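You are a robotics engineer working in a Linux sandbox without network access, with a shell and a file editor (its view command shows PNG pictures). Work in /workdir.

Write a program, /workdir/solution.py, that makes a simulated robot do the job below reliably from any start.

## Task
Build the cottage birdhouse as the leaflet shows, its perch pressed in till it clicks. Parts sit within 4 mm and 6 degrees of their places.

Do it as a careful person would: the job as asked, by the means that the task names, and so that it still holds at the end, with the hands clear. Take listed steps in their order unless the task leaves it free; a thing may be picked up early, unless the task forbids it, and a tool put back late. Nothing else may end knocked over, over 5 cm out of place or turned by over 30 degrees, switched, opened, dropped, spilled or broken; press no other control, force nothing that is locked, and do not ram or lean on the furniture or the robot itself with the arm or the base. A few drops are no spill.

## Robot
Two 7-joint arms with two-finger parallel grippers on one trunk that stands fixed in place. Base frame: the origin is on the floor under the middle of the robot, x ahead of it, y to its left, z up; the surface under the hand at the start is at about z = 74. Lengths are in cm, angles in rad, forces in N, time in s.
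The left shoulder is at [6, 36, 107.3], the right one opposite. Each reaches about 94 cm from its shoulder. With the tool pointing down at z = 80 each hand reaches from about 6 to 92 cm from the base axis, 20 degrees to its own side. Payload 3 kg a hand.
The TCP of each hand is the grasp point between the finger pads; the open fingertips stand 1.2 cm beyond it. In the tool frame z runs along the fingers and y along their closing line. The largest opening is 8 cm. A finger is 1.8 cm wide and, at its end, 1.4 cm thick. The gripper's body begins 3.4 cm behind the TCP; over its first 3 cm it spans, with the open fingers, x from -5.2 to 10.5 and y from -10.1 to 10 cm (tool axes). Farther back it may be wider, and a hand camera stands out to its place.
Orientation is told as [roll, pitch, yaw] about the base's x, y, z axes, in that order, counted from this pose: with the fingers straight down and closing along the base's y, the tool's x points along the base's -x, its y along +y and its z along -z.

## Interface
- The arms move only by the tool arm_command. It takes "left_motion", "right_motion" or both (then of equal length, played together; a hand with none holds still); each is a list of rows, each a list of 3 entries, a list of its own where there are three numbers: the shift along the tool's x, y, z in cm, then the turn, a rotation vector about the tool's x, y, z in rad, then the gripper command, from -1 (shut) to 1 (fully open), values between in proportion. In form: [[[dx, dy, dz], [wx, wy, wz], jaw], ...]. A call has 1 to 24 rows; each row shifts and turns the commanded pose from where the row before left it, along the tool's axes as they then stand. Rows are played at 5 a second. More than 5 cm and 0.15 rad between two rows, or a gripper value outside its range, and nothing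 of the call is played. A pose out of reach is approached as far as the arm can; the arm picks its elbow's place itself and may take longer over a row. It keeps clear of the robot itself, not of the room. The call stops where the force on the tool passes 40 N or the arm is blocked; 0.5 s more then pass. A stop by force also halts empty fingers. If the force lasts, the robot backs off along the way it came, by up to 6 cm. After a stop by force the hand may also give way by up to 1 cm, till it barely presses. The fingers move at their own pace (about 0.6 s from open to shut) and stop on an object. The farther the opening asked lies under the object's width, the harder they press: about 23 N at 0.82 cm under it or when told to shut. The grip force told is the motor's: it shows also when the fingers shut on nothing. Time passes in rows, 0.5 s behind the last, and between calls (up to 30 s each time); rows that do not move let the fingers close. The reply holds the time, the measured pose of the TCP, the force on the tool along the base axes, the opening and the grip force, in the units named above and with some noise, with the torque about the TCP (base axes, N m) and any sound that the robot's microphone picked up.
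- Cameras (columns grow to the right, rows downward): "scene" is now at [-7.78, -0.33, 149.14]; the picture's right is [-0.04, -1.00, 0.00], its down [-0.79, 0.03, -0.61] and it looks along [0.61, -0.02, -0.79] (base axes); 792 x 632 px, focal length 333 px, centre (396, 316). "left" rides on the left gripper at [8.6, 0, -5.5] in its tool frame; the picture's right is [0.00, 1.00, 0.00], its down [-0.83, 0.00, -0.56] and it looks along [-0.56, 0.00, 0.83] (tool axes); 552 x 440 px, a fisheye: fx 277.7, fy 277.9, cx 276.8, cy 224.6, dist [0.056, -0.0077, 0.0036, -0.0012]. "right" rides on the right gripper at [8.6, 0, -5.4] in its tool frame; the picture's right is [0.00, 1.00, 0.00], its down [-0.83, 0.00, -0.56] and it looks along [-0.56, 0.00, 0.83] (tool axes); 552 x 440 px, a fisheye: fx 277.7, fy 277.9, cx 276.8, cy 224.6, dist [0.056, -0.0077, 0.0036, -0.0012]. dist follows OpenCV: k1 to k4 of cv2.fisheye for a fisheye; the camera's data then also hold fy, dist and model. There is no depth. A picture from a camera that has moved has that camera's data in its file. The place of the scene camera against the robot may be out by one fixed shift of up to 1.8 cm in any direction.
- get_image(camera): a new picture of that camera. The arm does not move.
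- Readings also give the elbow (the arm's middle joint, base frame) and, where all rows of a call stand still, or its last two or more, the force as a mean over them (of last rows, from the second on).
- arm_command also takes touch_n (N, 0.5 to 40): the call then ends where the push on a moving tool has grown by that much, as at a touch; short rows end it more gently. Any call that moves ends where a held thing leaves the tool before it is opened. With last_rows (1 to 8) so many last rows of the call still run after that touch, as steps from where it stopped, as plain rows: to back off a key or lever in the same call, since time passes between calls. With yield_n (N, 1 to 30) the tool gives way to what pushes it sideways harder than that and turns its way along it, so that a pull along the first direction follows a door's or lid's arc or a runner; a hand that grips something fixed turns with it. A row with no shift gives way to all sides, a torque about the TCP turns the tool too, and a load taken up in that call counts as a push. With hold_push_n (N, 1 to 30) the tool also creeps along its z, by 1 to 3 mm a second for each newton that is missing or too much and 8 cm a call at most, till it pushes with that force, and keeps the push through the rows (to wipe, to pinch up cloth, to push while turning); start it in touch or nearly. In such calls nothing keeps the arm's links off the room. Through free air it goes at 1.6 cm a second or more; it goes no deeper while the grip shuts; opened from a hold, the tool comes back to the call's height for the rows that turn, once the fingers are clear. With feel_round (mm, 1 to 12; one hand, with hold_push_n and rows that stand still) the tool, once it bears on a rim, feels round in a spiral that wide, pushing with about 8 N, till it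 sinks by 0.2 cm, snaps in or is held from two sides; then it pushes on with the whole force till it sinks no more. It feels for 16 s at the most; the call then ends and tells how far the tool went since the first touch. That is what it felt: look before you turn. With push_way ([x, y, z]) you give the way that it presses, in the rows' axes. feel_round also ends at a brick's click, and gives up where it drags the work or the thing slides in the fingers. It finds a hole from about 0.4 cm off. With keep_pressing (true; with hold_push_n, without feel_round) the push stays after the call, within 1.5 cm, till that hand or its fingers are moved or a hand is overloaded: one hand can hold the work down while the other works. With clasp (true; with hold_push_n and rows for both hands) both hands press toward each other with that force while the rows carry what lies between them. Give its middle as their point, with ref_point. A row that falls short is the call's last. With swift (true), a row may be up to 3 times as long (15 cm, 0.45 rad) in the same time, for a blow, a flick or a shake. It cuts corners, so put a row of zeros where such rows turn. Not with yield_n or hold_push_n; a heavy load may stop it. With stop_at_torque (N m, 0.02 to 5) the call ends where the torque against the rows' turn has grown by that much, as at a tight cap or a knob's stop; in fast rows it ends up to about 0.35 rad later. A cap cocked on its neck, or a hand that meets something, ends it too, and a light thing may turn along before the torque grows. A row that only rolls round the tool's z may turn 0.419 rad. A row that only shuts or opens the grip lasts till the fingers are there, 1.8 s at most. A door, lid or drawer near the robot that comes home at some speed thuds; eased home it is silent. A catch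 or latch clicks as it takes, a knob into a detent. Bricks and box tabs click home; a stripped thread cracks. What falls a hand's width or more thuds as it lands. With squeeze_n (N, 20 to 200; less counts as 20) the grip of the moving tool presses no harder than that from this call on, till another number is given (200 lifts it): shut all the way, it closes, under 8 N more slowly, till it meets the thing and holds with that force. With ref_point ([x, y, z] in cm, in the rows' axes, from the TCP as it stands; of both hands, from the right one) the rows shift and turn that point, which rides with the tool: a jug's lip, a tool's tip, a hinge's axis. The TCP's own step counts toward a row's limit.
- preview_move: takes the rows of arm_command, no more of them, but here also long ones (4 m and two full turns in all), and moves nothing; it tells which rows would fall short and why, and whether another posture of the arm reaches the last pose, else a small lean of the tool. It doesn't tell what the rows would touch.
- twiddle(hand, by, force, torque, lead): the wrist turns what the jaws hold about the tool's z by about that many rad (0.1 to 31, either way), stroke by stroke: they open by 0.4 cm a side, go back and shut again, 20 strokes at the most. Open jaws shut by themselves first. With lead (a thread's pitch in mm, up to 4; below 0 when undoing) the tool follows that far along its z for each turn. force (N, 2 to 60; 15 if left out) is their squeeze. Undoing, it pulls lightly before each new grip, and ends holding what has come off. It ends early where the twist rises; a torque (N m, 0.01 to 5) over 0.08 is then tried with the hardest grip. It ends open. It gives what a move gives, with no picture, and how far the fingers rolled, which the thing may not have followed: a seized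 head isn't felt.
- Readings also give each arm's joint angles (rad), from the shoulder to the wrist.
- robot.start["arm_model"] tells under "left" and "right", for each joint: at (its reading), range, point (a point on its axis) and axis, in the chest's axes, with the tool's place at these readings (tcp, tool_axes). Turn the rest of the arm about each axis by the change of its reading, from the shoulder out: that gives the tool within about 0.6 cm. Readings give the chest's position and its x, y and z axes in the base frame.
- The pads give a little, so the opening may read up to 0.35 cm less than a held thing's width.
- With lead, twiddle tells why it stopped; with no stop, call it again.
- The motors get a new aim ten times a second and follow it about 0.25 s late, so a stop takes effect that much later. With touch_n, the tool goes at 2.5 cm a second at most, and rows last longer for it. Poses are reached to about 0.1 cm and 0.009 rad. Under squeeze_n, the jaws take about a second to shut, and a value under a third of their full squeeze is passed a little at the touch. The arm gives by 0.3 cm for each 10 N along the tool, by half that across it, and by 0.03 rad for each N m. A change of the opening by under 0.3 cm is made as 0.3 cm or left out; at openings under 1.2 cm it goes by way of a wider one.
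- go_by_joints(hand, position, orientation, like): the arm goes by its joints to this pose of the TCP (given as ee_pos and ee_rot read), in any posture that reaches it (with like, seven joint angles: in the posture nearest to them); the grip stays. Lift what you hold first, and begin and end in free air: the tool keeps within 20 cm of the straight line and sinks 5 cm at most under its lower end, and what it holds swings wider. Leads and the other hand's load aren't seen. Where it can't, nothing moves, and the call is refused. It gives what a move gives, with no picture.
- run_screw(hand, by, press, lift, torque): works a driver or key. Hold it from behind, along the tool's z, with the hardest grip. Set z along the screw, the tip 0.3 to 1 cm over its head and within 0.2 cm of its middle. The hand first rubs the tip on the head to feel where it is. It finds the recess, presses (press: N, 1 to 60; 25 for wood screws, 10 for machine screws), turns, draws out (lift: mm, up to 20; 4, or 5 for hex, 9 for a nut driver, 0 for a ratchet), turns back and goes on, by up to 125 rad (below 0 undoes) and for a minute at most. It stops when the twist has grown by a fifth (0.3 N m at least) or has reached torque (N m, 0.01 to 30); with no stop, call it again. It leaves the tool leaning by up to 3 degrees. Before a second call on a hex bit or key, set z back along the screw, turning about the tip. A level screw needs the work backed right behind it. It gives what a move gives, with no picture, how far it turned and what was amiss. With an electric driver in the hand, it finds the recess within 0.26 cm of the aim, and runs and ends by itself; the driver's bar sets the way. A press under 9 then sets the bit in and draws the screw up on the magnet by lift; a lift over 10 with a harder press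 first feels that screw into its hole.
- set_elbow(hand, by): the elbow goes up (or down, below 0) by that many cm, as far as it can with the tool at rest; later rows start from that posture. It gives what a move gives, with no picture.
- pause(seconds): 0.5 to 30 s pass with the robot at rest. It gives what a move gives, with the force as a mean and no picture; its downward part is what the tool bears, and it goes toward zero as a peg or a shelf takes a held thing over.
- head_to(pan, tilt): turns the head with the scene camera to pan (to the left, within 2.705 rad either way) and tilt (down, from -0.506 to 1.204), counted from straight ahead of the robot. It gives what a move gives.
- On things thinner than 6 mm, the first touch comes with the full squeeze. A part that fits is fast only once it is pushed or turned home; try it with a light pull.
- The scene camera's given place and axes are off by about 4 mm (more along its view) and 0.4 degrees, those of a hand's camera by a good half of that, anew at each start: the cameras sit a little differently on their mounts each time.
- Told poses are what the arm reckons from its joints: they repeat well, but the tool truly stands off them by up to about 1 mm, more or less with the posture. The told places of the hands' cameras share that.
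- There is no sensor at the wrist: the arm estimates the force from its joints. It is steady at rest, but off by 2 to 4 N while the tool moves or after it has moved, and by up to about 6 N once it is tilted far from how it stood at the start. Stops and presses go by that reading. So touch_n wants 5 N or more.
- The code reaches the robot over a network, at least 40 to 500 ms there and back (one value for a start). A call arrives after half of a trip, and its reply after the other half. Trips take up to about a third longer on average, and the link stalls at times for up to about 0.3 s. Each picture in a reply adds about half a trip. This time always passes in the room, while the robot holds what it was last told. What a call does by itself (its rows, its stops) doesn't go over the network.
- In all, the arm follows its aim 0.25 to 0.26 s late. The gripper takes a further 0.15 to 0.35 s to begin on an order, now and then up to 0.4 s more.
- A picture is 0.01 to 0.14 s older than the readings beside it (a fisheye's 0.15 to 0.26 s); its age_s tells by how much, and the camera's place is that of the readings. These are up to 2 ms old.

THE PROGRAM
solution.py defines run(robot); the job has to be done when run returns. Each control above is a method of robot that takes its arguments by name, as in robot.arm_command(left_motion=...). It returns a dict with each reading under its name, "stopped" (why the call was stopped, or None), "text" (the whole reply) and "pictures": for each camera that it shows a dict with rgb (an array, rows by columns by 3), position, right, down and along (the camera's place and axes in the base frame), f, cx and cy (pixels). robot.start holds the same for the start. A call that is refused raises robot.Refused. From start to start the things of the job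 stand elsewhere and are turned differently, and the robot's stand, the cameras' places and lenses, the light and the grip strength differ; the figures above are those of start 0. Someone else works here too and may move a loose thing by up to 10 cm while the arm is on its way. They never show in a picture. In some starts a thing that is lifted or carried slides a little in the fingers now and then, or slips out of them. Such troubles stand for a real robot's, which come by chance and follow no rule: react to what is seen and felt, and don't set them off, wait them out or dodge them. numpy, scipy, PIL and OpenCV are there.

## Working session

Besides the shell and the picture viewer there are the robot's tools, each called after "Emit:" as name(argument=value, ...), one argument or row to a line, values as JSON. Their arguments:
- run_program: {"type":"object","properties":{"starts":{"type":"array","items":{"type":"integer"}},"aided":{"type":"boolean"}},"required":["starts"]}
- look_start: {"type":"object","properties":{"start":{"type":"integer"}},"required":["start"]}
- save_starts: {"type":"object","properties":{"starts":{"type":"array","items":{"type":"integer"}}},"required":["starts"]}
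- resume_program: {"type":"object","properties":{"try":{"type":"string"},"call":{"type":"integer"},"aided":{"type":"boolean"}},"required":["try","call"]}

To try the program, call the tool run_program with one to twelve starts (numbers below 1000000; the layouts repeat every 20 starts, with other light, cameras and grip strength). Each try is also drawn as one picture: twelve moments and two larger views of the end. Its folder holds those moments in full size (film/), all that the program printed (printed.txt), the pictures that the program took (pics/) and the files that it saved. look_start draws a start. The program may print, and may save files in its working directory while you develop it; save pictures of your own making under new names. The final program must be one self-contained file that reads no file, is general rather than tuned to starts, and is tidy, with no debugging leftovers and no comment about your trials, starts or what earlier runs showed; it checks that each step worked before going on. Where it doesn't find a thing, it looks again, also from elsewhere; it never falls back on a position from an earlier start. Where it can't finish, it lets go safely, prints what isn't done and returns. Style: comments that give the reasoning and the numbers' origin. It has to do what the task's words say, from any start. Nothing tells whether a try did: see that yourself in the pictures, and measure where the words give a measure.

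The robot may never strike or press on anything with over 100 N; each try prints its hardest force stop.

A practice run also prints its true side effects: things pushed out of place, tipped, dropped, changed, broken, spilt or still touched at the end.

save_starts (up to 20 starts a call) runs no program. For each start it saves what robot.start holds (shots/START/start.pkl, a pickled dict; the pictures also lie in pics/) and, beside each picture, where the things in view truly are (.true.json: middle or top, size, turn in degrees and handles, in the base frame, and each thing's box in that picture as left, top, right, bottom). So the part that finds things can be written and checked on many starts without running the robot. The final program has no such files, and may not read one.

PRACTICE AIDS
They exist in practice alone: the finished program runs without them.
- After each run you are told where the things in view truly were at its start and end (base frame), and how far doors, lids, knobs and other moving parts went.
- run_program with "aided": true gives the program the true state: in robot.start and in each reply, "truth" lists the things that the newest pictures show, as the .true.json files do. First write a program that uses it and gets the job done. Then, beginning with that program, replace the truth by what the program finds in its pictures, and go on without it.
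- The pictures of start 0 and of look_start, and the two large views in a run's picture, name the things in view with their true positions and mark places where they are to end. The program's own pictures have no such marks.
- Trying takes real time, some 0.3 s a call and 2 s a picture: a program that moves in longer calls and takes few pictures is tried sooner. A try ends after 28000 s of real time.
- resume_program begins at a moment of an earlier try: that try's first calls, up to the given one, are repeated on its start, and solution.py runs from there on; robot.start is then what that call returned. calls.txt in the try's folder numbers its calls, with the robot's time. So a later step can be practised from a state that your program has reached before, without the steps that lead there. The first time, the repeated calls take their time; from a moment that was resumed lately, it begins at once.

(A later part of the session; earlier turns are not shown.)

```bash
cd /workdir && cat src/10_geom.py src/20_kit.py
```

```text
"""Builds the cottage birdhouse in the order of its leaflet.

Every joint of the kit has about 0.5 mm of play a side, less than the arms and their cameras are good for as they
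come. So each part is found by fitting a model of its edges to the hand cameras' pictures, is measured again in the
fingers together with its seat, and is then tried gently until it goes in.

Lengths are in cm, angles in rad, forces in N. Poses are 4 x 4 matrices in the robot's base frame.
"""
import collections
import functools
import itertools

import cv2
import numpy as np
from scipy.spatial import ConvexHull
from scipy.spatial.distance import cdist
from scipy.spatial.transform import Rotation

_DBG = {}  #dbg
def dbg(*a): print('   .', *a)  #dbg
DEG = np.pi / 180
X, Y, Z = np.eye(3)
TABLE = 74.0                                 # height of the table's top, as the robot's description gives it


class Trouble(Exception):
    """A step did not work out; the message says how."""


class Dropped(Trouble):
    """A thing has slipped out of an arm's fingers."""

    def __init__(self, thing, arm):
        super().__init__(f'the {thing.name} has slipped out of the fingers')
        self.thing, self.arm = thing, arm


class OutOfReach(Trouble):
    """There is no way to take a thing as it lies."""


# ---------------------------------------------------------------------------------------------------------- poses

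def shift(x=0.0, y=0.0, z=0.0):
    T = np.eye(4)
    T[:3, 3] = x, y, z
    return T


def turn(axis, angle=1.0):
    T = np.eye(4)
    T[:3, :3] = cv2.Rodrigues(np.asarray(axis, float) * angle)[0]
    return T


def step(d):
    """The pose for six numbers: a shift and a rotation vector."""
    T = turn(d[3:6])
    T[:3, 3] = d[:3]
    return T


def rotvec(T):
    return Rotation.from_matrix(T[:3, :3]).as_rotvec()


def inv(T):
    U = np.eye(4)
    U[:3, :3] = T[:3, :3].T
    U[:3, 3] = -U[:3, :3] @ T[:3, 3]
    return U


def carry(T, points):
    return np.asarray(points, float) @ T[:3, :3].T + T[:3, 3]


def unit(v):
    return v / np.linalg.norm(v, axis=-1, keepdims=True)


def flat(x, y, z, yaw=0.0):
    """The pose of something that stands level."""
    return shift(x, y, z) @ turn(Z, yaw)


def frame(origin, axes):
    """The pose with this origin and these three axes, which may have been rounded."""
    T = shift(*origin)
    T[:3, :3] = Rotation.from_matrix(np.transpose(axes)).as_matrix()
    return T


def yaw_of(T):
    return np.arctan2(T[1, 0], T[0, 0])


def wrap(angle, period=2 * np.pi):
    return (angle + period / 2) % period - period / 2


def apart(A, B):
    """Distance and angle between two poses."""
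    return np.linalg.norm(A[:3, 3] - B[:3, 3]), np.linalg.norm(rotvec(inv(A) @ B))


def within(points, bounds, margin):
    return ((points > bounds[0] + margin) & (points < bounds[1] - margin)).all()


def about(point, T):
    """The turn T, made about a point."""
    return shift(*point) @ T @ shift(*-np.asarray(point, float))


def raised(T, height):
    return shift(z=height) @ T


def upright(T, like):
    """The pose with the place and the yaw of T, but tilted as `like` is."""
    U = turn(Z, rotvec(T @ inv(like))[2]) @ like
    U[:3, 3] = T[:3, 3]
    return U


DOWN = np.diag([-1.0, 1.0, -1.0, 1.0])       # the tool's axes with the fingers down and closing along y


def tool_at(point, yaw, lean=0.0):
    """A tool pose. The camera trails the heading `yaw`; with a positive `lean` the wrist leans toward that heading,
    which lifts the camera and makes it look more steeply down."""
    return flat(*point, yaw) @ turn(Y, lean) @ DOWN


# --------------------------------------------------------------------------------------------------------- shapes

def box(x0, x1, y0, y1, z0, z1):
    return np.array(list(itertools.product((x0, x1), (y0, y1), (z0, z1))), float)


def ring(radius, n=32):
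    a = (np.arange(n) + 0.5) * 2 * np.pi / n
    return radius * np.column_stack([np.cos(a), np.sin(a)])


def rectangle(w, h):
    return np.array([[-w, -h], [w, -h], [w, h], [-w, h]]) / 2


def prism(outline, z0, z1):
    return np.array([[x, y, z] for x, y in outline for z in (z0, z1)], float)


def plate(outline, y0, y1):
    """An outline in x and z, drawn out along y."""
    return prism(outline, y0, y1)[:, [0, 2, 1]]


def ellipsoid(middle, radii, lean=0.0):
    rings = [[*(p * np.cos(a)), np.sin(a)] for a in np.linspace(-1.4, 1.4, 9) for p in ring(1.0, 20)]
    return carry(shift(*middle) @ turn(Y, lean), np.array(rings) * radii)


def along(a, b, spacing):
    """Points spread over a segment, clear of its ends, where edges round off in a picture."""
    length = np.linalg.norm(b - a)
    n = max(int(round(length / spacing)), min(int(length / 0.11), 6), 1)       # short edges have to count, too
    return a + (b - a) * ((np.arange(n) + 0.5) / n)[:, None]


class Solid:
    """A convex solid, given by its corners and kept as the planes that bound it."""

    def __init__(self, corners):
        self.hull = ConvexHull(corners)
        self.corners = np.asarray(corners, float)
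        planes = np.unique(self.hull.equations.round(6), axis=0)
        self.normals, self.offsets = planes[:, :3], planes[:, 3]

    def distance(self, points):
        """Signed distance; off an edge or corner it is too small, which errs on the safe side."""
        return (points @ self.normals.T + self.offsets).max(axis=1)

    def hides(self, eye, points, grow):
        """Which of the sight lines from `eye` to the points pass through the solid, grown by `grow`?"""
        start = self.normals @ eye + self.offsets - grow
        rate = (points - eye) @ self.normals.T
        rate[np.abs(rate) < 1e-9] = 1e-9
        t = -start / rate
        enters = np.where(rate < 0, t, 0.0).max(axis=1)
        leaves = np.where(rate > 0, t, 1.0).min(axis=1)
        return np.maximum(enters, 0.0) < np.minimum(leaves, 1.0)

    def edges(self):
        """Each edge as its two ends and the normals of the faces that meet there."""
        hull = self.hull
        for i, j in ((i, j) for i in range(len(hull.simplices)) for j in hull.neighbors[i] if i < j):
            n1, n2 = hull.equations[i, :3], hull.equations[j, :3]
            if n1 @ n2 < 0.9999:
                a, b = np.intersect1d(hull.simplices[i], hull.simplices[j])
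                yield self.corners[a], self.corners[b], n1, n2


class Shape:
    """A kind of thing, made of convex solids, with points on its edges for fitting it to pictures.

    `tones` names, for all solids or for each, picture channels in which it is brighter than what lies round it.
    Each of the `marks` is a loop drawn on a face: (pose of that face, outline, channel, +1 if the inside is the
    brighter, else -1). `colour` is what it is sought by, `turns` leave it the same, `extras` are solids without edges.
    """

    def __init__(self, name, solids, tones=None, marks=(), colour=None, turns=(np.eye(4),), extras=(), spacing=0.25):
        self.name, self.turns = name, turns
        self.solids = [Solid(s) for s in (*solids, *extras)]
        self.corners = np.vstack([*solids, *extras])
        self.middle = (self.corners.min(axis=0) + self.corners.max(axis=0)) / 2
        self.radius = np.linalg.norm(self.corners - self.middle, axis=1).max()
        self.patches = [(colour, solids)]    # its colours, the hindmost first
        self.rests = [shift(z=TABLE)]        # the ways in which it can lie on the table
        self.yaws = np.arange(0, 360 / len(turns), 15) * DEG
        self.grasps, self.handles, self.stock = [], [], []
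        self.mistakes = []                   # turns that leave it so much the same that they pass from afar
        rows, channels = [], []
        for solid, tone in zip(self.solids, [tones] * len(solids) if isinstance(tones, str) else tones or ()):
            for a, b, n1, n2 in solid.edges():
                points = along(a, b, spacing)
                for other in self.solids:
                    if other is not solid:   # where two solids join there is no edge to see
                        for nudge in (n1 - n2, n2 - n1):
                            points = points[other.distance(points + 0.02 * nudge) > 0]
                rows += [[*p, *(b - a), *n1, *n2, 0] for p in points]
                channels += [tone] * len(points)
        for face, outline, channel, sign in marks:
            loop = carry(face, np.column_stack([outline, np.zeros(len(outline))]))
            for a, b in zip(loop, np.roll(loop, -1, axis=0)):
                points = along(a, b, spacing)
                rows += [[*p, *(b - a), *face[:3, 2], *np.cross(b - a, face[:3, 2]), sign] for p in points]
                channels += [channel] * len(points)
        rows = np.array(rows).reshape(-1, 13)
        self.points, self.face1, self.mark = rows[:, 0:3], rows[:, 6:9], rows[:, 12]
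        self.tangent, self.face2 = unit(rows[:, 3:6]), unit(rows[:, 9:12])
        self.tones = np.array(channels)

    def skin(self):
        """Points all over the surface, for asking how near it comes to something else."""
        spacing, points = np.clip(self.radius / 12, 0.5, 1.2), []
        for solid in self.solids:
            for a, b, c in solid.corners[solid.hull.simplices]:
                n = int(np.ceil(max(np.linalg.norm(e) for e in (b - a, c - a, c - b)) / spacing))
                points += [a + (b - a) * i / n + (c - a) * j / n for i in range(n + 1) for j in range(n + 1 - i)]
        points = np.array(points)
        return np.vstack([points[np.unique(np.round(points / (0.8 * spacing)), axis=0, return_index=True)[1]],
                          self.corners])

    def distance(self, points, limit):
        """The least distance of the points from the shape, as far as that is under `limit`."""
        low, high = self.corners.min(axis=0) - limit, self.corners.max(axis=0) + limit
        points = points[((points > low) & (points < high)).all(axis=1)]
        return min([limit] + [s.distance(points).min() for s in self.solids if len(points)])

    def hides(self, eye, points, grow):
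        return np.any([s.hides(eye, points, grow) for s in self.solids], axis=0)


def gap(shape, pose, other, other_pose, limit):
    """The room between two shapes, as far as that is under `limit`."""
    if np.linalg.norm(carry(pose, shape.middle) - carry(other_pose, other.middle)) > shape.radius + other.radius + limit:
        return limit
    T = inv(other_pose) @ pose
    return min(other.distance(carry(T, shape.skin), limit), shape.distance(carry(inv(T), other.corners), limit))


def levelled(shape, pose):
    """The nearest pose in which the shape lies on the table."""
    rest = max(shape.rests, key=lambda rest: rest[2, :3] @ pose[2, :3])
    return flat(*pose[:2, 3], 0, yaw_of(pose @ inv(rest))) @ rest


# A way to hold a thing: the tool's pose in its frame, its width there, the opening to come with, how much worse it is.
Grasp = collections.namedtuple('Grasp', 'tool width opening cost', defaults=(0,))


class Thing:
    """Something in the room. Its pose is kept in the frame of its holder: the base, an arm, or the room (None)."""

    def __init__(self, shape, local, holder=None):
        self.shape, self.name, self.local, self.holder = shape, shape.name, local, holder
        self.seat = local                    # where it belongs in its holder
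        self.origin = self.goal = None       # once it is picked up: its last holder and seat, and its pose to be

    @property
    def pose(self):
        return self.local if self.holder is None else self.holder.pose @ self.local

    @property
    def middle(self):
        return carry(self.pose, self.shape.middle)

    @property
    def carrier(self):
        """What holds its holder."""
        return getattr(self.holder, 'holder', None)

    def put(self, pose, holder=None):
        self.local, self.holder = pose if holder is None else inv(holder.pose) @ pose, holder


# -------------------------------------------------------------------------------------------------------- the kit
# All sizes were measured in close pictures of the parts.

FRONT = turn(X, 90 * DEG)                    # a face that looks along -y, with its outline in x and z
SLOPE = np.tan(40 * DEG)                     # pitch of the gables and the roof
HALF_TURNS, QUARTER_TURNS, ANY_TURN = ([turn(Z, 2 * np.pi * k / n) for k in range(n)] for n in (2, 4, 12))

# The base, about the middle of its top. Its front, with the cake and the fences, is toward -y.
BASE_THICK = 2.2
HOUSE = shift(0, 2.5, 0)                     # middle of the house and of the nest's hole
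CAKE_HOLE = shift(0, -7.7, 0)
SOCKETS = [shift(x, y, 0) for y in (7.5, -2.5) for x in (5.5, -5.5)]
SLOTS = [shift(x, -8.3, 0) for x in (6.0, -6.0)]
BASE = Shape('base', [box(-10, 10, -10.3, 10.3, -BASE_THICK, 0)], marks=[
    (np.eye(4), rectangle(20, 20.6), 'G', 1), (HOUSE, ring(2.29, 48), 'G', -1), (CAKE_HOLE, ring(1.59, 36), 'G', -1),
    *[(T, rectangle(1.3, 1.3), 'G', -1) for T in SOCKETS], *[(T, rectangle(6.1, 0.7), 'G', -1) for T in SLOTS]],
    colour='green')
# It is too wide for the jaws, so they reach into its two round holes and hold the wood between them.
BASE.grasps = [Grasp(tool_at((0, -3.05, 0.05), yaw), 6.56, 7.9) for yaw in (0, np.pi)]

# The cake and the plug, about the middle of their feet. The fingertips stay above the depth of their holes.
WELL = 1.4


def stub(radius):
    """A cylinder 3 cm high with a chamfer of 1 mm at its foot."""
    return [np.vstack([prism(ring(radius), 0.1, 3), prism(ring(radius - 0.1), 0, 0.1)])]


CAKE = Shape('seed cake', stub(1.5), 'yellow warm', turns=ANY_TURN, spacing=0.15)
CAKE.patches = [('yellow', [prism(ring(1.5, 12), 0, 3)]), ('seed', [prism(ring(1.3, 12), 2.9, 3)])]
CAKE.grasps = [Grasp(tool_at((0, 0, 2.85), 0), 3.0, 4.6)]
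PLUG = Shape('nest plug', stub(2.2), 'warm', [(shift(z=3), ring(1.85), 'R', -1)], turns=ANY_TURN)
PLUG.patches = [('peat', [prism(ring(1.8, 12), 2.9, 3)])]
PLUG.grasps = [Grasp(tool_at((0, 0, 2.85), 0), 4.4, 6.0)]

# A post, about the middle of its shoulder: a core that runs on as the tenon, and four ribs with grooves between.
POST_TOP, TENON = 10.6, 1.2
POST = Shape('corner post', [box(-0.6, 0.6, -0.6, 0.6, -TENON, POST_TOP)] + [
    box(0.35 * x, 1.1 * x, 0.35 * y, 1.1 * y, 0, POST_TOP) for x in (-1, 1) for y in (-1, 1)],
    'white', colour='white', turns=QUARTER_TURNS)
POST.grasps = [Grasp(tool_at((0, 0, POST_TOP - 1.5), 0), 2.2, 3.6)]

# The walls, about the middle of their feet, with their faces toward -y and +y.
PEAK = 16.2


def wall(half, *top):
    """A wall's plate, from half its width and the right half of its top. Its lower corners are chamfered."""
    side = [(half - 0.2, 0), (half, 0.2), *top]
    return plate(side + [(-x, z) for x, z in side], -0.3, 0.3)


GABLE_PLATE = wall(4.85, (4.85, PEAK - 4.85 * SLOPE), (0, PEAK))
GABLE = Shape('gable wall', [GABLE_PLATE], 'blue', colour='blue', turns=HALF_TURNS)
GABLE.grasps = [Grasp(tool_at((0, 0, PEAK - 2.1), 0), 0.6, 2.6)]
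BOSS = shift(0, -1.2, 6.0)                   # mouth of the perch's hole, in the boss on the entrance wall
ENTRANCE = Shape('entrance wall', [GABLE_PLATE, carry(BOSS, plate(ring(1.0, 20), 0, 1.0))], ['blue', 'R'],
                 [(BOSS @ FRONT, ring(0.35, 12), 'R', -1)])
ENTRANCE.patches = [('blue', [GABLE_PLATE])]
ENTRANCE.grasps = [Grasp(T @ GABLE.grasps[0].tool, 0.6, 2.6) for T in HALF_TURNS]
WINDOW = Shape('window wall', [wall(4.35, (4.35, 11))], 'blue', colour='blue', turns=HALF_TURNS)
# Next to the taller entrance wall in the rack, the hand's body has to lie along the slope of that wall's gable.
WINDOW.grasps = [Grasp(tool_at((0, 0, 9.7), 0), 0.6, 2.6),
                 Grasp(tool_at((-2.2, 0, 10.9), 0, -40 * DEG), 0.6, 2.6, cost=2),
                 Grasp(tool_at((2.2, 0, 10.9), 0, 40 * DEG), 0.6, 2.6, cost=4)]

# A fence, likewise. Held by its edges it faces the camera; the lean keeps the hand's body off the perch.
SLOT_DEPTH = 1.4
PICKET = np.array([(-0.525, 1.8), (0.525, 1.8), (0.525, 5.1), (0, 5.7), (-0.525, 5.1)])
FENCE = Shape('picket fence', [plate(PICKET + (x, 0), -0.3, 0.3) for x in (-2.475, -0.825, 0.825, 2.475)] + [
    np.vstack([box(-3, 3, -0.3, 0.3, 0.1, 1.85), box(-3, 3, -0.2, 0.2, 0, 0.1)])], 'white', colour='white',
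    turns=HALF_TURNS, extras=[box(-2.9, 2.9, -0.15, 0.15, 3.8, 4.5)], spacing=0.2)
FENCE.grasps = [Grasp(tool_at((0, 0, 5.0), 90 * DEG, -lean * DEG), 6.0, 7.2, cost=abs(lean - 20) / 5)
                for lean in (20, 28)]

# The perch, about the middle of its shoulder, with the tenon toward +y. It is eight-sided. The hand has to lean back
# from the wall so that its camera clears the gable; the pads' lowest corners then come to 0.12 above the table.
PERCH_HALF, PERCH_TENON = 0.6, 0.8
PERCH = Shape('perch', [plate(ring(0.65, 8), -3.8, 0), plate(ring(0.35, 16), -0.1, PERCH_TENON)], 'R warm',
              colour='wood', spacing=0.15)
PERCH.grasps = [Grasp(tool_at((0, -2.4, 1.0), -90 * DEG, 45 * DEG), 1.2, 2.8)]
PERCH.handles = [Grasp(tool_at((0, -1.9, 0.78), yaw * DEG), 1.2, 2.6) for yaw in (90, -90)] + [
    Grasp(tool_at((0, -1.5, 0.78), yaw * DEG), 4.6, 6.2, cost=2) for yaw in (0, 180)]

# The roof, about the hole in the top of its ridge, which runs along y.
ROOF_HIGH, ROOF_THICK = 10.0, 2.65           # from the ridge's top to the eaves, and to the top of the hollow under it
RIDGE = box(-0.9, 0.9, -7.5, 7.5, -2.45, 0)
SLABS = [plate([(0, -ROOF_THICK), (8.45 * s, -ROOF_HIGH), (8.9 * s, -9.45), (0, -1.7)], -7.5, 7.5) for s in (-1, 1)]
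ROOF = Shape('roof', [RIDGE, *SLABS], ['white', 'red', 'red'], [(np.eye(4), ring(0.35, 12), 'G', -1)], turns=HALF_TURNS)
ROOF.patches = [('red', SLABS), ('white', [RIDGE])]
ROOF.grasps = [Grasp(tool_at((0, 0, -0.6), 90 * DEG), 1.8, 3.4)]

# The finch, about the foot of its collar, with its head toward +x and its peg toward -z.
PEG = 1.3
FINCH_BODY = [ellipsoid((0, 0, 1.85), (1.78, 0.9, 1.22)), ellipsoid((1.35, 0, 3.35), (0.82, 0.82, 0.82)),
              ellipsoid((-2.05, 0, 2.65), (1.0, 0.45, 0.36))]
FINCH = Shape('finch', FINCH_BODY + [prism(ring(0.7, 16), 0, 0.8), prism(ring(0.3, 12), -PEG, 0.1)],
              ['yellow unblue'] * 3 + ['R unblue'] * 2, spacing=0.15)
FINCH.patches = [('yellow', FINCH_BODY)]
# It lies on a flank and is held from head to tail, at its longest: the jaws squeeze it out if they are 5 mm off that.
# A hand that leans toward its back by 45 degrees has it upright when it leans the other way.
ON_FLANK = [turn(X, roll * DEG) for roll in (90, -90)]
FINCH.grasps = [Grasp(shift(-0.35, 0, 2.45) @ inv(T) @ tool_at((0, -0.2 * side, 0.7), -90 * side * DEG, 45 * DEG), 4.75, 6.4)
                for T, side in zip(ON_FLANK, (1, -1))]
FINCH.handles = [Grasp(shift(-0.35, 0, 2.45) @ inv(T) @ tool_at((0, 0, 0.45), yaw * DEG), 4.75, 6.4)
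                 for T in ON_FLANK for yaw in (90, -90)]

# The room that the finished house takes up, in the base's frame.
HOUSE_SPACE = Shape('house', [BASE.corners, box(-9, 9, -9, 10, 0, 19)])

# How each loose thing lies on the table, but for its place and yaw.
BASE.rests = [shift(z=TABLE + BASE_THICK)]
ROOF.rests = [shift(z=TABLE + ROOF_HIGH)]
PERCH.rests = [shift(z=TABLE + PERCH_HALF)]
FINCH.rests = [shift(z=TABLE + 0.9) @ T for T in ON_FLANK]
PERCH.mistakes = [about(PERCH.middle, turn(Z, np.pi))]
FINCH.mistakes = [about((0, 0, 1.85), turn(axis, np.pi)) for axis in (X, Y, Z)]


def rack(name, outline, stock):
    """A wooden rack, about its middle on the table, with the (shape, pose) of each part that stands in it."""
    block = box(*outline, 0, 2.2)
    shape = Shape(name, [block], marks=[(shift(z=2.2), np.array(outline)[[[0, 2], [1, 2], [1, 3], [0, 3]]], 'R', 1)])
    shape.patches = [('rack', [block]), (stock[0][0].patches[0][0], [carry(T, part.corners) for part, T in stock])]
    shape.stock = stock
    return shape


POST_RACK = rack('rack of the posts', (-2.5, 2.5, -11.5, 11.5), [(POST, shift(0, y, 2.1)) for y in (-8.7, -2.9, 2.9, 8.7)])
WALL_RACK = rack('rack of the walls', (-6.1, 6.1, -11.5, 11.5), [
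    (part, shift(0, y, 0.8)) for part, y in ((WINDOW, -9), (WINDOW, -3), (ENTRANCE, 3), (GABLE, 9))])
FENCE_RACK = rack('rack of the fences', (-4.15, 10.7, -4.75, 4.75), [(FENCE, shift(0, y, 0.6)) for y in (-2.6, 2.6)])

FENCE_RACK.mistakes = HALF_TURNS[1:]

# The leaflet faces the robot and leans back from its foot by 30 degrees. The table stands square to the robot.
LEAFLET = Shape('leaflet', [prism([(0, 0), (15, 0), (15, 27), (0, 0.5)], -21, 21)[:, [2, 0, 1]]], colour='white')
LEAFLET.yaws = np.array([-100, -90, -80]) * DEG
TABLE_SIZE = (72, 126)

# The hand, in the tool's frame (z along the fingers): body, the box on one side, camera and its stalk, wrist.
HAND_SOLIDS = [np.vstack([box(-1.9, 1.9, -10.1, 10.1, -11.2, -3.4), box(-3.2, 3.2, -3.2, 3.2, -11.2, -9.0)]),
               box(-5.2, -2.5, -1.8, 1.8, -8.5, -4.8),
               plate([(7.4, -6.7), (9.7, -5.2), (11.4, -7.3), (9.2, -8.9)], -1.5, 1.5),
               plate([(2.5, -9.4), (8.5, -7.0), (8.5, -8.2), (2.5, -10.6)], -0.6, 0.6),
               prism(ring(5.0, 12), -26, -11.2)]
HAND, PALM = Shape('hand', HAND_SOLIDS), Shape('palm', HAND_SOLIDS[:1])


@functools.lru_cache(maxsize=None)
def fingers(opening):
    """Each finger is a straight end with the pad, and a root that slants outward."""
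    end = box(-0.9, 0.9, 0, 1.4, -1.0, 1.2)
    root = np.vstack([box(-0.95, 0.95, 0.7, 1.5, -1.0, -0.9), box(-1.05, 1.05, 1.0, 2.65, -3.5, -3.0)])
    return Shape('fingers', [(s + [0, opening / 2, 0]) * [1, side, 1] for side in (-1, 1) for s in (end, root)])
```

```bash
cd /workdir && cat src/50_arm.py
```

```text
# ----------------------------------------------------------------------------------------------------------- arms

CAMERA = shift(8.565, 0, -5.445) @ turn(Y, -34.23 * DEG) @ turn(Z, 90 * DEG)   # a hand's camera, in the tool's frame


def heading(T):
    """The yaw of a tool pose in the sense of tool_at, read from its closing line."""
    return np.arctan2(-T[0, 1], T[1, 1])


class Chain:
    """An arm's joints. For each small step the robot changes them as little as it can, so its posture can be foreseen."""

    # Balls that cover wrist and forearm: how far out along the sixth axis, how far back along the fifth, and radius.
    BALLS = np.array([(0, 0, 5.8), (8, 0, 5.5), (7.5, 9, 4.5), (5, 17, 5), (0, 22, 6.5), (0, 30, 6.5), (0, 38, 7)])

    def __init__(self, model, chest, sign):
        self.at, self.range, self.sign = np.array(model['at']), np.array(model['range']), sign
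        points, axes = carry(chest, model['point']), unit(np.array(model['axis'])) @ chest[:3, :3].T
        self.shoulder = points[0]
        self.lines = np.stack([np.column_stack([points, np.ones(7)]), np.column_stack([axes, np.zeros(7)])], axis=-1)
        self.twists = np.zeros((7, 4, 4))
        self.twists[:, :3, :3], self.twists[:, :3, 3] = np.cross(np.eye(3), axes[:, None]), np.cross(points, axes)
        self.tool = chest @ frame(model['tcp'], model['tool_axes'])

    def forward(self, q):
        """The tool's pose, a point on each joint's axis, and that axis."""
        angle = (q - self.at)[:, None, None]
        turns = np.eye(4) + np.sin(angle) * self.twists + (1 - np.cos(angle)) * self.twists @ self.twists
        frames = np.array(list(itertools.accumulate(turns, np.matmul)))
        lines = frames @ self.lines
        return frames[-1] @ self.tool, lines[:, :3, 0], lines[:, :3, 1]

    def balls(self, q):
        _, points, axes = self.forward(q)
        return points[4] + self.sign * self.BALLS[:, :2] @ [-axes[5], axes[4]]   # one arm mirrors the other

    def slack(self, q):
        """How far the joints are from their stops. With the elbow under 0.65 rad the arm is within 3 mm of stretched."""
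        return min((q - self.range[:, 0]).min(), (self.range[:, 1] - q).min(), q[3] - 0.65)

    def follow(self, q, poses):
        """The joint angles at each of the poses, which lie close together, or None if the arm can't go through them."""
        track = []
        for T in poses:
            for _ in range(10):              # Newton's steps; near a singular posture it takes several short ones
                U, points, axes = self.forward(q)
                J = np.hstack([np.cross(axes, U[:3, 3] - points) / 100, axes])
                R = T[:3, :3] @ U[:3, :3].T
                error = np.concatenate([(T - U)[:3, 3] / 100, (R - R.T)[[2, 0, 1], [1, 2, 0]] / 2])
                change = J @ np.linalg.solve(J.T @ J + 1e-6 * np.eye(6), error)
                size = np.abs(change).max()
                q = q + change / max(size / 0.2, 1)
                if size < 0.05:
                    break
            if size >= 0.05 or self.slack(q) < -0.15:
                return None
            track.append(q)
        return track


def blend(A, B, share, winding=0):
    """The pose at that share of the way from A to B. The heading changes for itself, so that a level thing stays
    level; it goes the short way round, or with `winding` the long one."""
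    a, b = heading(A), heading(B)
    swing = wrap(b - a)
    first = turn(Z, -a) @ A
    T = turn(Z, a + share * (swing - winding * np.copysign(2 * np.pi, swing))) @ first
    T = T @ turn(rotvec(inv(first) @ turn(Z, -b) @ B), share)
    T[:3, 3] = A[:3, 3] + share * (B[:3, 3] - A[:3, 3])
    return T


def extent(A, B):
    """The length of the way from A to B, and how far it turns at the most."""
    a, b = heading(A), heading(B)
    return apart(A, B)[0], abs(wrap(b - a)) + apart(turn(Z, -a) @ A, turn(Z, -b) @ B)[1]


def stations(path, length=5.0, angle=0.25):
    """Poses along a path, after its first one, that much apart at the most."""
    counts = [1 + int(max(np.divide(extent(A, B), (length, angle)))) for A, B in zip(path, path[1:])]
    return [blend(A, B, k / n) for A, B, n in zip(path, path[1:], counts) for k in range(1, n + 1)]


# A way from one pose to another: its corners, (pose, joint angles) all along the part where it crosses over things, the
# joint angles at its end, and the least slack of the joints on it.
Arch = collections.namedtuple('Arch', 'path crossing joints slack')


class Arm:
    """One arm with its hand. `aim` mirrors the commanded pose, from which the robot counts each row."""

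    def __init__(self, robot, side):
        self.robot, self.side, self.reply = robot, side, robot.start
        self.sign = 1 if side == 'left' else -1
        self.aim, self.jaw = self.pose, 1.0
        self.mount = np.eye(4)               # correction of the camera's told place, found on the base
        self.load, self.width = None, 0.0    # the thing that it holds, and the opening that this leaves
        self.calibrated, self.settled = False, True
        chest = frame(robot.start['chest position'], robot.start['chest axes'])
        self.chain, self.postures = Chain(robot.start['arm_model'][side], chest, self.sign), {}
        # It waits off to its side, where its camera overlooks half the table and the scene camera sees past it.
        self.lookout = tool_at((49, 40 * self.sign, 110), 0, 22 * DEG)
        # The postures in which it may set out from there: the elbow straight up, or swung in or out by 30 to 50 degrees.
        seeds = [np.array([1.3 * side, -swing, -1.2 * side, 2.1, -0.6 * side * swing, 1.6, 0.6 * side * swing])
                 for side, swing in ((0, 0), (-1, 0.45), (1, 0.5), (-1, 0.75), (1, 0.8))]
        self.homes = [self.chain.follow(q, stations([self.chain.forward(q)[0], self.lookout]))[-1] for q in seeds]

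    def reading(self, name):
        return np.array(self.reply[f'{self.side}_{name}'], float)

    @property
    def pose(self):
        T = shift(*self.reading('ee_pos'))
        T[:3, :3] = Rotation.from_euler('xyz', self.reading('ee_rot')).as_matrix() @ DOWN[:3, :3]
        return T

    @property
    def opening(self):
        return round(float(self.reading('grip_width')), 1)

    @property
    def joints(self):
        return self.reading('joint angles')

    def lifted(self, T, height):
        """T, raised to `height` as far as the arm reaches. By its model, the wrist's middle lies 20.7 behind the TCP
        and 8.8 aside, and gets 72 from the shoulder."""
        for rise in np.arange(height - T[2, 3], 0, -1.0):
            wrist = carry(raised(T, rise), (0, 0, -20.7)) - self.chain.shoulder
            if np.linalg.norm(wrist - 8.8 * unit(wrist - T[:3, 2] * (wrist @ T[:3, 2]))) < 71:
                return raised(T, rise)
        return T

    def arch(self, q, start, goal, height):
        """The way up from `start`, across at `height` and down to `goal`, or None. It turns the short way round,
        unless the last joint gets near its stop and the long way is better."""
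        A, B, best = self.lifted(start, height), self.lifted(goal, height), None
        for winding in (0, 1):
            if winding and (best and best.slack > 0.2 or abs(wrap(heading(B) - heading(A))) < 60 * DEG):
                break
            M = self.lifted(blend(A, B, 0.5, winding), height)
            path = [A, B] if max(apart(M, blend(A, B, 0.5))) < 0.5 else [A, M, B]
            up, across, down = stations([start, A]), stations(path), stations([B, goal])
            track = self.chain.follow(q, up + across + down)
            if track:
                slack = min(self.chain.slack(q) for q in track[len(up):])
                if best is None or slack > best.slack + 0.05:
                    best = Arch(path, list(zip(across, track[len(up):])), track[-1], slack)
        return best

    def posture(self, T, home=0):
        """The joint angles in which the arm would come down to T from its lookout, or None if it would be cramped."""
        key = T.round(2).tobytes(), home
        if key not in self.postures:
            arch = self.arch(self.homes[home], self.lookout, T, T[2, 3] + 8)
            self.postures[key] = arch.joints if arch and arch.slack > 0.05 else None
        return self.postures[key]

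    def rows(self, poses):
        """One row for each pose, and the commanded pose after them."""
        rows, aim = [], self.aim
        for T in poses:
            d = inv(aim) @ T
            d = np.r_[d[:3, 3].round(2), rotvec(d).round(4)]       # the robot takes shifts in steps of 0.01 cm
            rows.append([d[:3].tolist(), d[3:].tolist(), self.jaw])
            aim = aim @ step(d)
        return {f'{self.side}_motion': rows}, aim

    def go_home(self, home):
        """Goes by its joints to the lookout, and into one of its postures there."""
        angles = Rotation.from_matrix(self.lookout[:3, :3] @ DOWN[:3, :3]).as_euler('xyz')
        self.reply = self.robot.go_by_joints(hand=self.side, position=self.lookout[:3, 3].tolist(),
                                             orientation=angles.tolist(), like=self.homes[home].tolist())
        self.aim, self.settled = self.pose if self.reply['stopped'] else self.lookout, False

    def play(self, poses, **options):
        """Sends one row for each pose. Returns why the call was stopped, or None."""
        rows, aim = self.rows(poses)
        self.reply = self.robot.arm_command(**rows, **options)
        self.aim, self.settled = self.pose if self.reply['stopped'] else aim, False
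        if self.load and ('left the tool' in (self.reply['stopped'] or '') or self.opening < self.width - 0.45):
            thing, self.load = self.load, None
            thing.put(thing.pose)
            raise Dropped(thing, self)
        return self.reply['stopped']

    def glide(self, T, speed, **options):
        """Goes straight to T at `speed` cm a row at most, easing in and out. Returns why it was stopped, or None."""
        start, (distance, angle) = self.aim, extent(self.aim, T)
        rows = max(distance / speed, angle / (0.032 * max(speed, 1)))
        calls = max(1, int(np.ceil(rows / 19)))
        n = int(np.ceil(rows / calls))
        pace = np.array([0.3, 0.7] + [1.0] * (n - 2) + [0.6, 0.3, 0.1] if n >= 2 else [0.5, 0.5])
        for call in range(calls):
            stopped = self.play([blend(start, T, s) for s in (call + np.cumsum(pace) / pace.sum()) / calls], **options)
            if stopped:
                return stopped
        return None

    def go(self, T, speed=4.0, slack=0.5, **options):
        """A move that has to arrive within `slack`."""
        for _ in range(2):
            stopped = self.glide(T, speed, **options) if max(apart(self.aim, T)) > 0.005 else None
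            distance, angle = apart(self.pose, T)
            if distance > 0.5 or angle > 0.05:
                self.aim = self.pose
            if stopped or distance < slack and angle < slack / 10:
                break
        if stopped or distance > slack or angle > slack / 10:
            raise Trouble(f'the {self.side} hand fell {distance:.1f} cm and {angle:.2f} rad short: {stopped}')

    def settle(self, T):
        """A fine move. The arm leaves out turns under 0.009 rad, so the last row is made a larger one."""
        self.glide(T @ turn(Z, 0.035), 1.0)
        self.play([T, T])

    def feel(self, way, length, speed, force):
        """Moves along `way` till it has gone `length` or meets `force`. Returns how much is left of that length."""
        goal = self.pose[:3, 3] + length * way
        self.glide(shift(*(length * way)) @ self.aim, speed, touch_n=force)
        return (goal - self.pose[:3, 3]) @ way

    def feel_round(self, way, force):
        """Lets the robot push along `way` and feel for a hole in a spiral, 4 mm wide."""
        self.play([self.aim] * 3, hold_push_n=force, feel_round=4, push_way=(way @ self.aim[:3, :3]).round(3).tolist())
        self.aim = self.pose

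    def heard(self, *sounds):
        return any(line.startswith('heard') and sound in line for line in self.reply['text'].split('\n') for sound in sounds)

    def set_jaws(self, opening):
        """Sets the opening, in cm, for the rows to come; 0 shuts the jaws with their full force."""
        self.jaw = float(np.clip(opening / 4 - 1, -1, 1))

    def grip(self, opening):
        self.set_jaws(opening)
        self.play([self.aim] * 4)            # the jaws take up to 0.75 s to begin and 0.6 s to travel

    def look(self):
        if not self.settled:                 # the picture is up to 0.26 s old, so the arm has to have rested that long
            self.reply = self.robot.pause(seconds=0.5)
            self.settled = True
        view = View(self.robot.get_image(camera=self.side)['pictures'][self.side])
        # The camera's axes are told more finely than the tool's, but its place may be 2 mm off the arm's reckoning.
        view.arm, view.tool = self, view.pose @ inv(CAMERA)
        view.tool[:3, 3] = self.pose[:3, 3]
        view.pose = view.tool @ CAMERA @ self.mount
        view.screens = [(fingers(self.opening), view.tool), (PALM, view.tool)]
        return view

    def eye_on(self, point, distance, yaw, lean):
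        """The tool pose from which the camera has `point` in the middle of its picture."""
        T = tool_at((0, 0, 0), yaw, lean)
        return shift(*(point - carry(T @ CAMERA, (0, 0, distance)))) @ T
```

```bash
cd /workdir && cat src/60_bench.py
```

```text
# ----------------------------------------------------------------------------------------- knowing where things are

# How far a thing may be from where it is thought to be: a shift and a turn along the axes of what carries it.
LYING = (0.3, 0.3, 0.03, 0.002, 0.002, 0.03)           # on the table, it can only slide and turn
SLID = (0.3, 0.03, 0.3, 0.008, 0.04, 0.008)            # between the pads, likewise
HELD = (0.05, 0.03, 0.03, 0.008, 0.005, 0.008)         # if it has not slid, it sits much as it was gripped
SEATED = (0.05, 0.05, 0.03, 0.003, 0.003, 0.04)         # in its seat, it has only the joint's play
RACKED = (0.06, 0.04, 0.02, 0.025, 0.005, 0.008)       # the racks' slots let a part lean
KNOWN = (1e-4,) * 6


class Bench:
    """The two arms, and what is known of the things on the table."""

    def __init__(self, robot):
        self.robot, self.things = robot, []
        self.left, self.right = self.arms = Arm(robot, 'left'), Arm(robot, 'right')
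        self.base = self.table = None
        self.head_shift = np.zeros(3)        # correction of the scene camera's told place

    def every(self, shape):
        return [thing for thing in self.things if thing.shape is shape]

    def partner(self, arm):
        return self.left if arm is self.right else self.right

    def riders(self, holder):
        return [thing for thing in self.things if thing.holder is holder]

    def overview(self):
        view = View(self.robot.get_image(camera='scene')['pictures']['scene'])
        view.pose = shift(*self.head_shift) @ view.pose
        view.screens = [(shape, arm.pose) for arm in self.arms for shape in (HAND, fingers(arm.opening))]
        return view

    def seek(self, shape, views, known=()):
        """The pose of such a thing in the views, or None. What the `known` things hide is left out."""
        for view in views:
            view.search = view.search or Search(view, self.table)
            view.search.reopen([(thing.shape, thing.pose) for thing in known])
        return find(shape, [view.search for view in views])

    def lookouts(self):
        """Sets of views of the table: first from the side, then with each hand farther in and out."""
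        for arm in self.arms:
            self.park(arm)
        yield [self.overview(), self.left.look(), self.right.look()]
        for arm, x, y in ((self.right, 48, -12), (self.right, 66, -30), (self.left, 52, 15), (self.right, 44, -55)):
            self.travel(arm, tool_at((x, y, 107), 0, 25 * DEG))
            view = arm.look()
            self.park(arm)
            yield [view]

    def survey(self):
        """Finds everything on the table. Large things go first, so that their colours can't pass for small ones."""
        missing = [shape for shape in (BASE, ROOF, WALL_RACK, POST_RACK, FENCE_RACK, LEAFLET, CAKE, FINCH, PLUG, PERCH)
                   if not self.every(shape)]
        for views in self.lookouts():
            if self.table is None:
                self.set_head_right(*views)
            for shape in list(missing):
                pose = self.seek(shape, views, self.things)
                if pose is not None:
                    missing.remove(shape)
                    thing = Thing(shape, pose)
                    self.things += [thing] + [Thing(part, T, thing) for part, T in shape.stock]
            if not set(missing) - {LEAFLET}:
                self.base = self.every(BASE)[0]
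                return
        raise Trouble('not found: ' + ', '.join(shape.name for shape in missing))

    def set_head_right(self, scene, *hands):
        """The scene camera may be 2 cm off its told place. The base, as the hands see it, shows by how much."""
        pose = self.seek(BASE, hands)
        if pose is not None:
            x, support = align([(scene, BASE, [])], lambda x: [inv(shift(*x) @ scene.pose) @ pose], [1, 1, 1],
                               (10, 8, 5, 3, 2))
            if support[0] > 0.3:
                self.head_shift, scene.pose = x, shift(*x) @ scene.pose
        self.table = Search(scene).table()

    def measure(self, view, spreads, reaches=(6, 4, 2, 2)):
        """Fits things to a view; `spreads` maps each to how far off it may be. What rides on a thing goes with it.
        Returns for each the share of its edges that the picture bears out, and its new pose in its holder."""
        things = list(spreads)
        frames = [np.eye(4) if thing.holder in self.arms else
                  shift(*carry(thing.local, (0, 0, 0) if thing.holder else thing.shape.middle)) for thing in things]

        def local(thing, x):
            if thing not in spreads:
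                return thing.local
            k = things.index(thing)
            return frames[k] @ step(x[6 * k:6 * k + 6]) @ inv(frames[k]) @ thing.local

        def pose(thing, x):
            if thing.holder in self.arms:
                return (view.tool if thing.holder is view.arm else thing.holder.pose) @ local(thing, x)
            return local(thing, x) if thing.holder is None else pose(thing.holder, x) @ local(thing, x)

        eye, still = view.pose[:3, 3], np.zeros(6 * len(things))
        subjects = [(view, thing.shape, view.screens + [
            (other.shape, pose(other, still)) for other in self.things if other is not thing and
            np.linalg.norm(other.middle - eye) - other.shape.radius < np.linalg.norm(thing.middle - eye) +
            thing.shape.radius]) for thing in things]
        x, support = align(subjects, lambda x: [inv(view.pose) @ pose(thing, x) for thing in things],
                           np.concatenate(list(spreads.values())), reaches)
        dbg('fit', getattr(view, 'n', ''), *[f'| {t.name} {s:.2f} ' + ' '.join('%.2f' % v for v in x[6 * k:6 * k + 3]) + ' r ' + ' '.join('%d' % (1e3 * v) for v in x[6 * k + 3:6 * k + 6]) for k, (t, s) in enumerate(zip(things, support)) if spreads[t] is not KNOWN and (k < 2 or len(things) < 5 or s < .6)])  #dbg
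        return {thing: (support[k], local(thing, x)) for k, thing in enumerate(things)}

    def locate(self, view, thing):
        """Measures a thing that lies on the table, first as one with what stands in it, then each part for itself.
        Returns those of them that the picture shows."""
        riders, before = self.riders(thing), thing.local
        for rider in riders:
            rider.local = rider.seat
        tries = []
        for T in [np.eye(4)] + thing.shape.mistakes:
            thing.local = levelled(thing.shape, before @ T)
            tries.append(self.measure(view, {thing: LYING, **dict.fromkeys(riders, KNOWN)}, (12, 8, 5, 3, 2)))
        fits = max(tries, key=lambda fits: fits[thing][0])
        thing.local = fits[thing][1]
        if riders:
            play = SEATED if thing is self.base else RACKED
            fits = self.measure(view, {thing: LYING, **dict.fromkeys(riders, play)}, (10, 6, 3, 2, 2))
        if max(support for support, _ in fits.values()) < 0.5:
            thing.local = before
            return []
        seen = [other for other in fits if other is thing or fits[other][0] > 0.4]
        for other in seen:
            other.local = fits[other][1]
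        return seen

    def relocate(self, arm, thing):
        """Measures a thing, and its rack if it has one. If it isn't where it was, it is sought, also from elsewhere.
        Tells whether it was found at the first look."""
        view = arm.look()
        seen = self.locate(view, thing.holder or thing)
        if thing in seen:
            return True
        lost = thing if seen else thing.holder or thing
        others = [other for other in self.things if lost not in (other, other.holder)]
        for views in itertools.chain([[view]], self.lookouts()):
            pose = self.seek(lost.shape, views, others)
            if pose is not None:
                lost.put(pose)
                return False
        raise Trouble(f'the {lost.name} is not to be found')

    def calibrate(self, arm):
        """Finds the true place of a hand's camera from views of the base that it takes from all sides."""
        views, middle = [], self.base.pose[:3, 3].copy()
        for yaw, lean, distance in ((0, 10, 36), (0, 25, 22), (60, 15, 22), (120, 15, 22), (170, 0, 28), (-60, 15, 22),
                                    (-90, -10, 28), (0, 0, 23)):
            for extra in (0, 5, 10):
                T = arm.eye_on(middle, distance + extra, -arm.sign * yaw * DEG, lean * DEG)
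                if arm.posture(T) is not None and min(self.room(arm, T), self.arm_room(arm, arm.posture(T))) > 2.5:
                    self.travel(arm, T)
                    views.append(arm.look())
                    break
        if len(views) < 3 or not self.locate(views[0], self.base):
            raise Trouble(f'the {arm.side} camera gets no good views of the base')
        pose = levelled(BASE, self.base.pose)
        x, support = align([(view, BASE, view.screens + [(t.shape, t.pose) for t in self.things if t is not self.base])
                            for view in views],
                           lambda x: [inv(view.pose @ step(x[6:])) @ pose @ step(x[:6]) for view in views],
                           (0.5, 0.5, 0.1, 0.002, 0.002, 0.03) + (0.3,) * 3 + (0.006,) * 3, (12, 8, 5, 3, 2, 2))
        dbg('calib', arm.side, x.round(3), support.round(2))  #dbg
        if np.median(support) < 0.6:
            raise Trouble(f'the views of the {arm.side} camera do not agree')
        self.base.local, arm.mount = pose @ step(x[:6]), arm.mount @ step(x[6:])
        arm.calibrated = True
        self.park(arm)

    # ----------------------------------------------------------------------------------------------- moving about

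    def obstacles(self, arm, spared=()):
        return [(t.shape, t.pose) for t in self.things if t not in spared and arm not in (t.holder, t.carrier)] + [
            (HAND, self.partner(arm).aim)]

    def room(self, arm, tool, opening=None, spared=(), limit=3.0):
        """The least gap between the hand at `tool`, with what it holds, and all but the `spared` things."""
        bodies = [(HAND, tool), (fingers(arm.opening if opening is None else opening), tool)]
        if arm.load:
            bodies += [(t.shape, tool @ inv(arm.pose) @ t.pose) for t in [arm.load] + self.riders(arm.load)]
        _, right, lowest = carry(tool, HAND.corners).min(axis=0)
        porch = -np.inf if self.table is None else self.table[0, 1] - 16       # its wall is 18 to 20 cm from the table
        return min(lowest - TABLE, right - porch,
                   *(gap(*body, *other, limit) for other in self.obstacles(arm, spared) for body in bodies))

    def arm_room(self, arm, joints, limit=3.0):
        """The same for wrist and forearm at these joint angles."""
        balls, radii, other = arm.chain.balls(joints), Chain.BALLS[:, 2], self.partner(arm)
        gaps = [(cdist(carry(pose, shape.skin), balls) - radii).min() for shape, pose in self.obstacles(arm)
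                if (cdist([carry(pose, shape.middle)], balls) - radii).min() < shape.radius + limit]
        return min(limit, (balls[:, 2] - radii).min() - TABLE, *gaps,
                   (cdist(other.chain.balls(other.joints), balls) - radii - radii[:, None]).min())

    def travel(self, arm, goal, opening=None):
        """Goes up, across at the lowest height that clears everything by 2 cm, and down to `goal`."""
        start = arm.aim
        # From high up it comes down to 8 cm over the goal on the way, as the arm reaches farther there.
        for height in np.arange(max(min(start[2, 3], goal[2, 3] + 8), goal[2, 3]), 126, 2.0):
            arch = arm.arch(arm.joints, start, goal, height)
            if arch and self.room(arm, arch.path[0], opening) > 2 and all(
                    self.room(arm, T, opening) > 2 and self.arm_room(arm, q) > 1.5 for T, q in arch.crossing):
                break
        else:
            raise Trouble(f'there is no clear way for the {arm.side} hand')
        arm.go(arch.path[0], slack=1.5)
        if opening is not None:
            arm.set_jaws(opening)
        for T in arch.path[1:]:
            arm.go(T, slack=1.5)
        arm.go(goal)
        dbg('joints', (arm.joints - arch.joints).round(2), round(arch.slack, 2)) if np.abs(arm.joints - arch.joints).max() > .25 else 0  #dbg

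    def park(self, arm, home=0):
        """Takes a hand to its lookout. Turning to and fro lets the elbow wander, so that is set right there, too."""
        if max(apart(arm.aim, arm.lookout)) > 0.2:
            try:
                self.travel(arm, arm.lookout)
            except Dropped:
                raise
            except Trouble:                  # no straight way leads out of this posture, but one by the joints does
                arm.glide(arm.lifted(arm.aim, 112), 2.0, touch_n=10)
                arm.go_home(home)
        if np.abs(arm.joints - arm.homes[home]).max() > 0.2 and not arm.load:
            arm.go_home(home)
```

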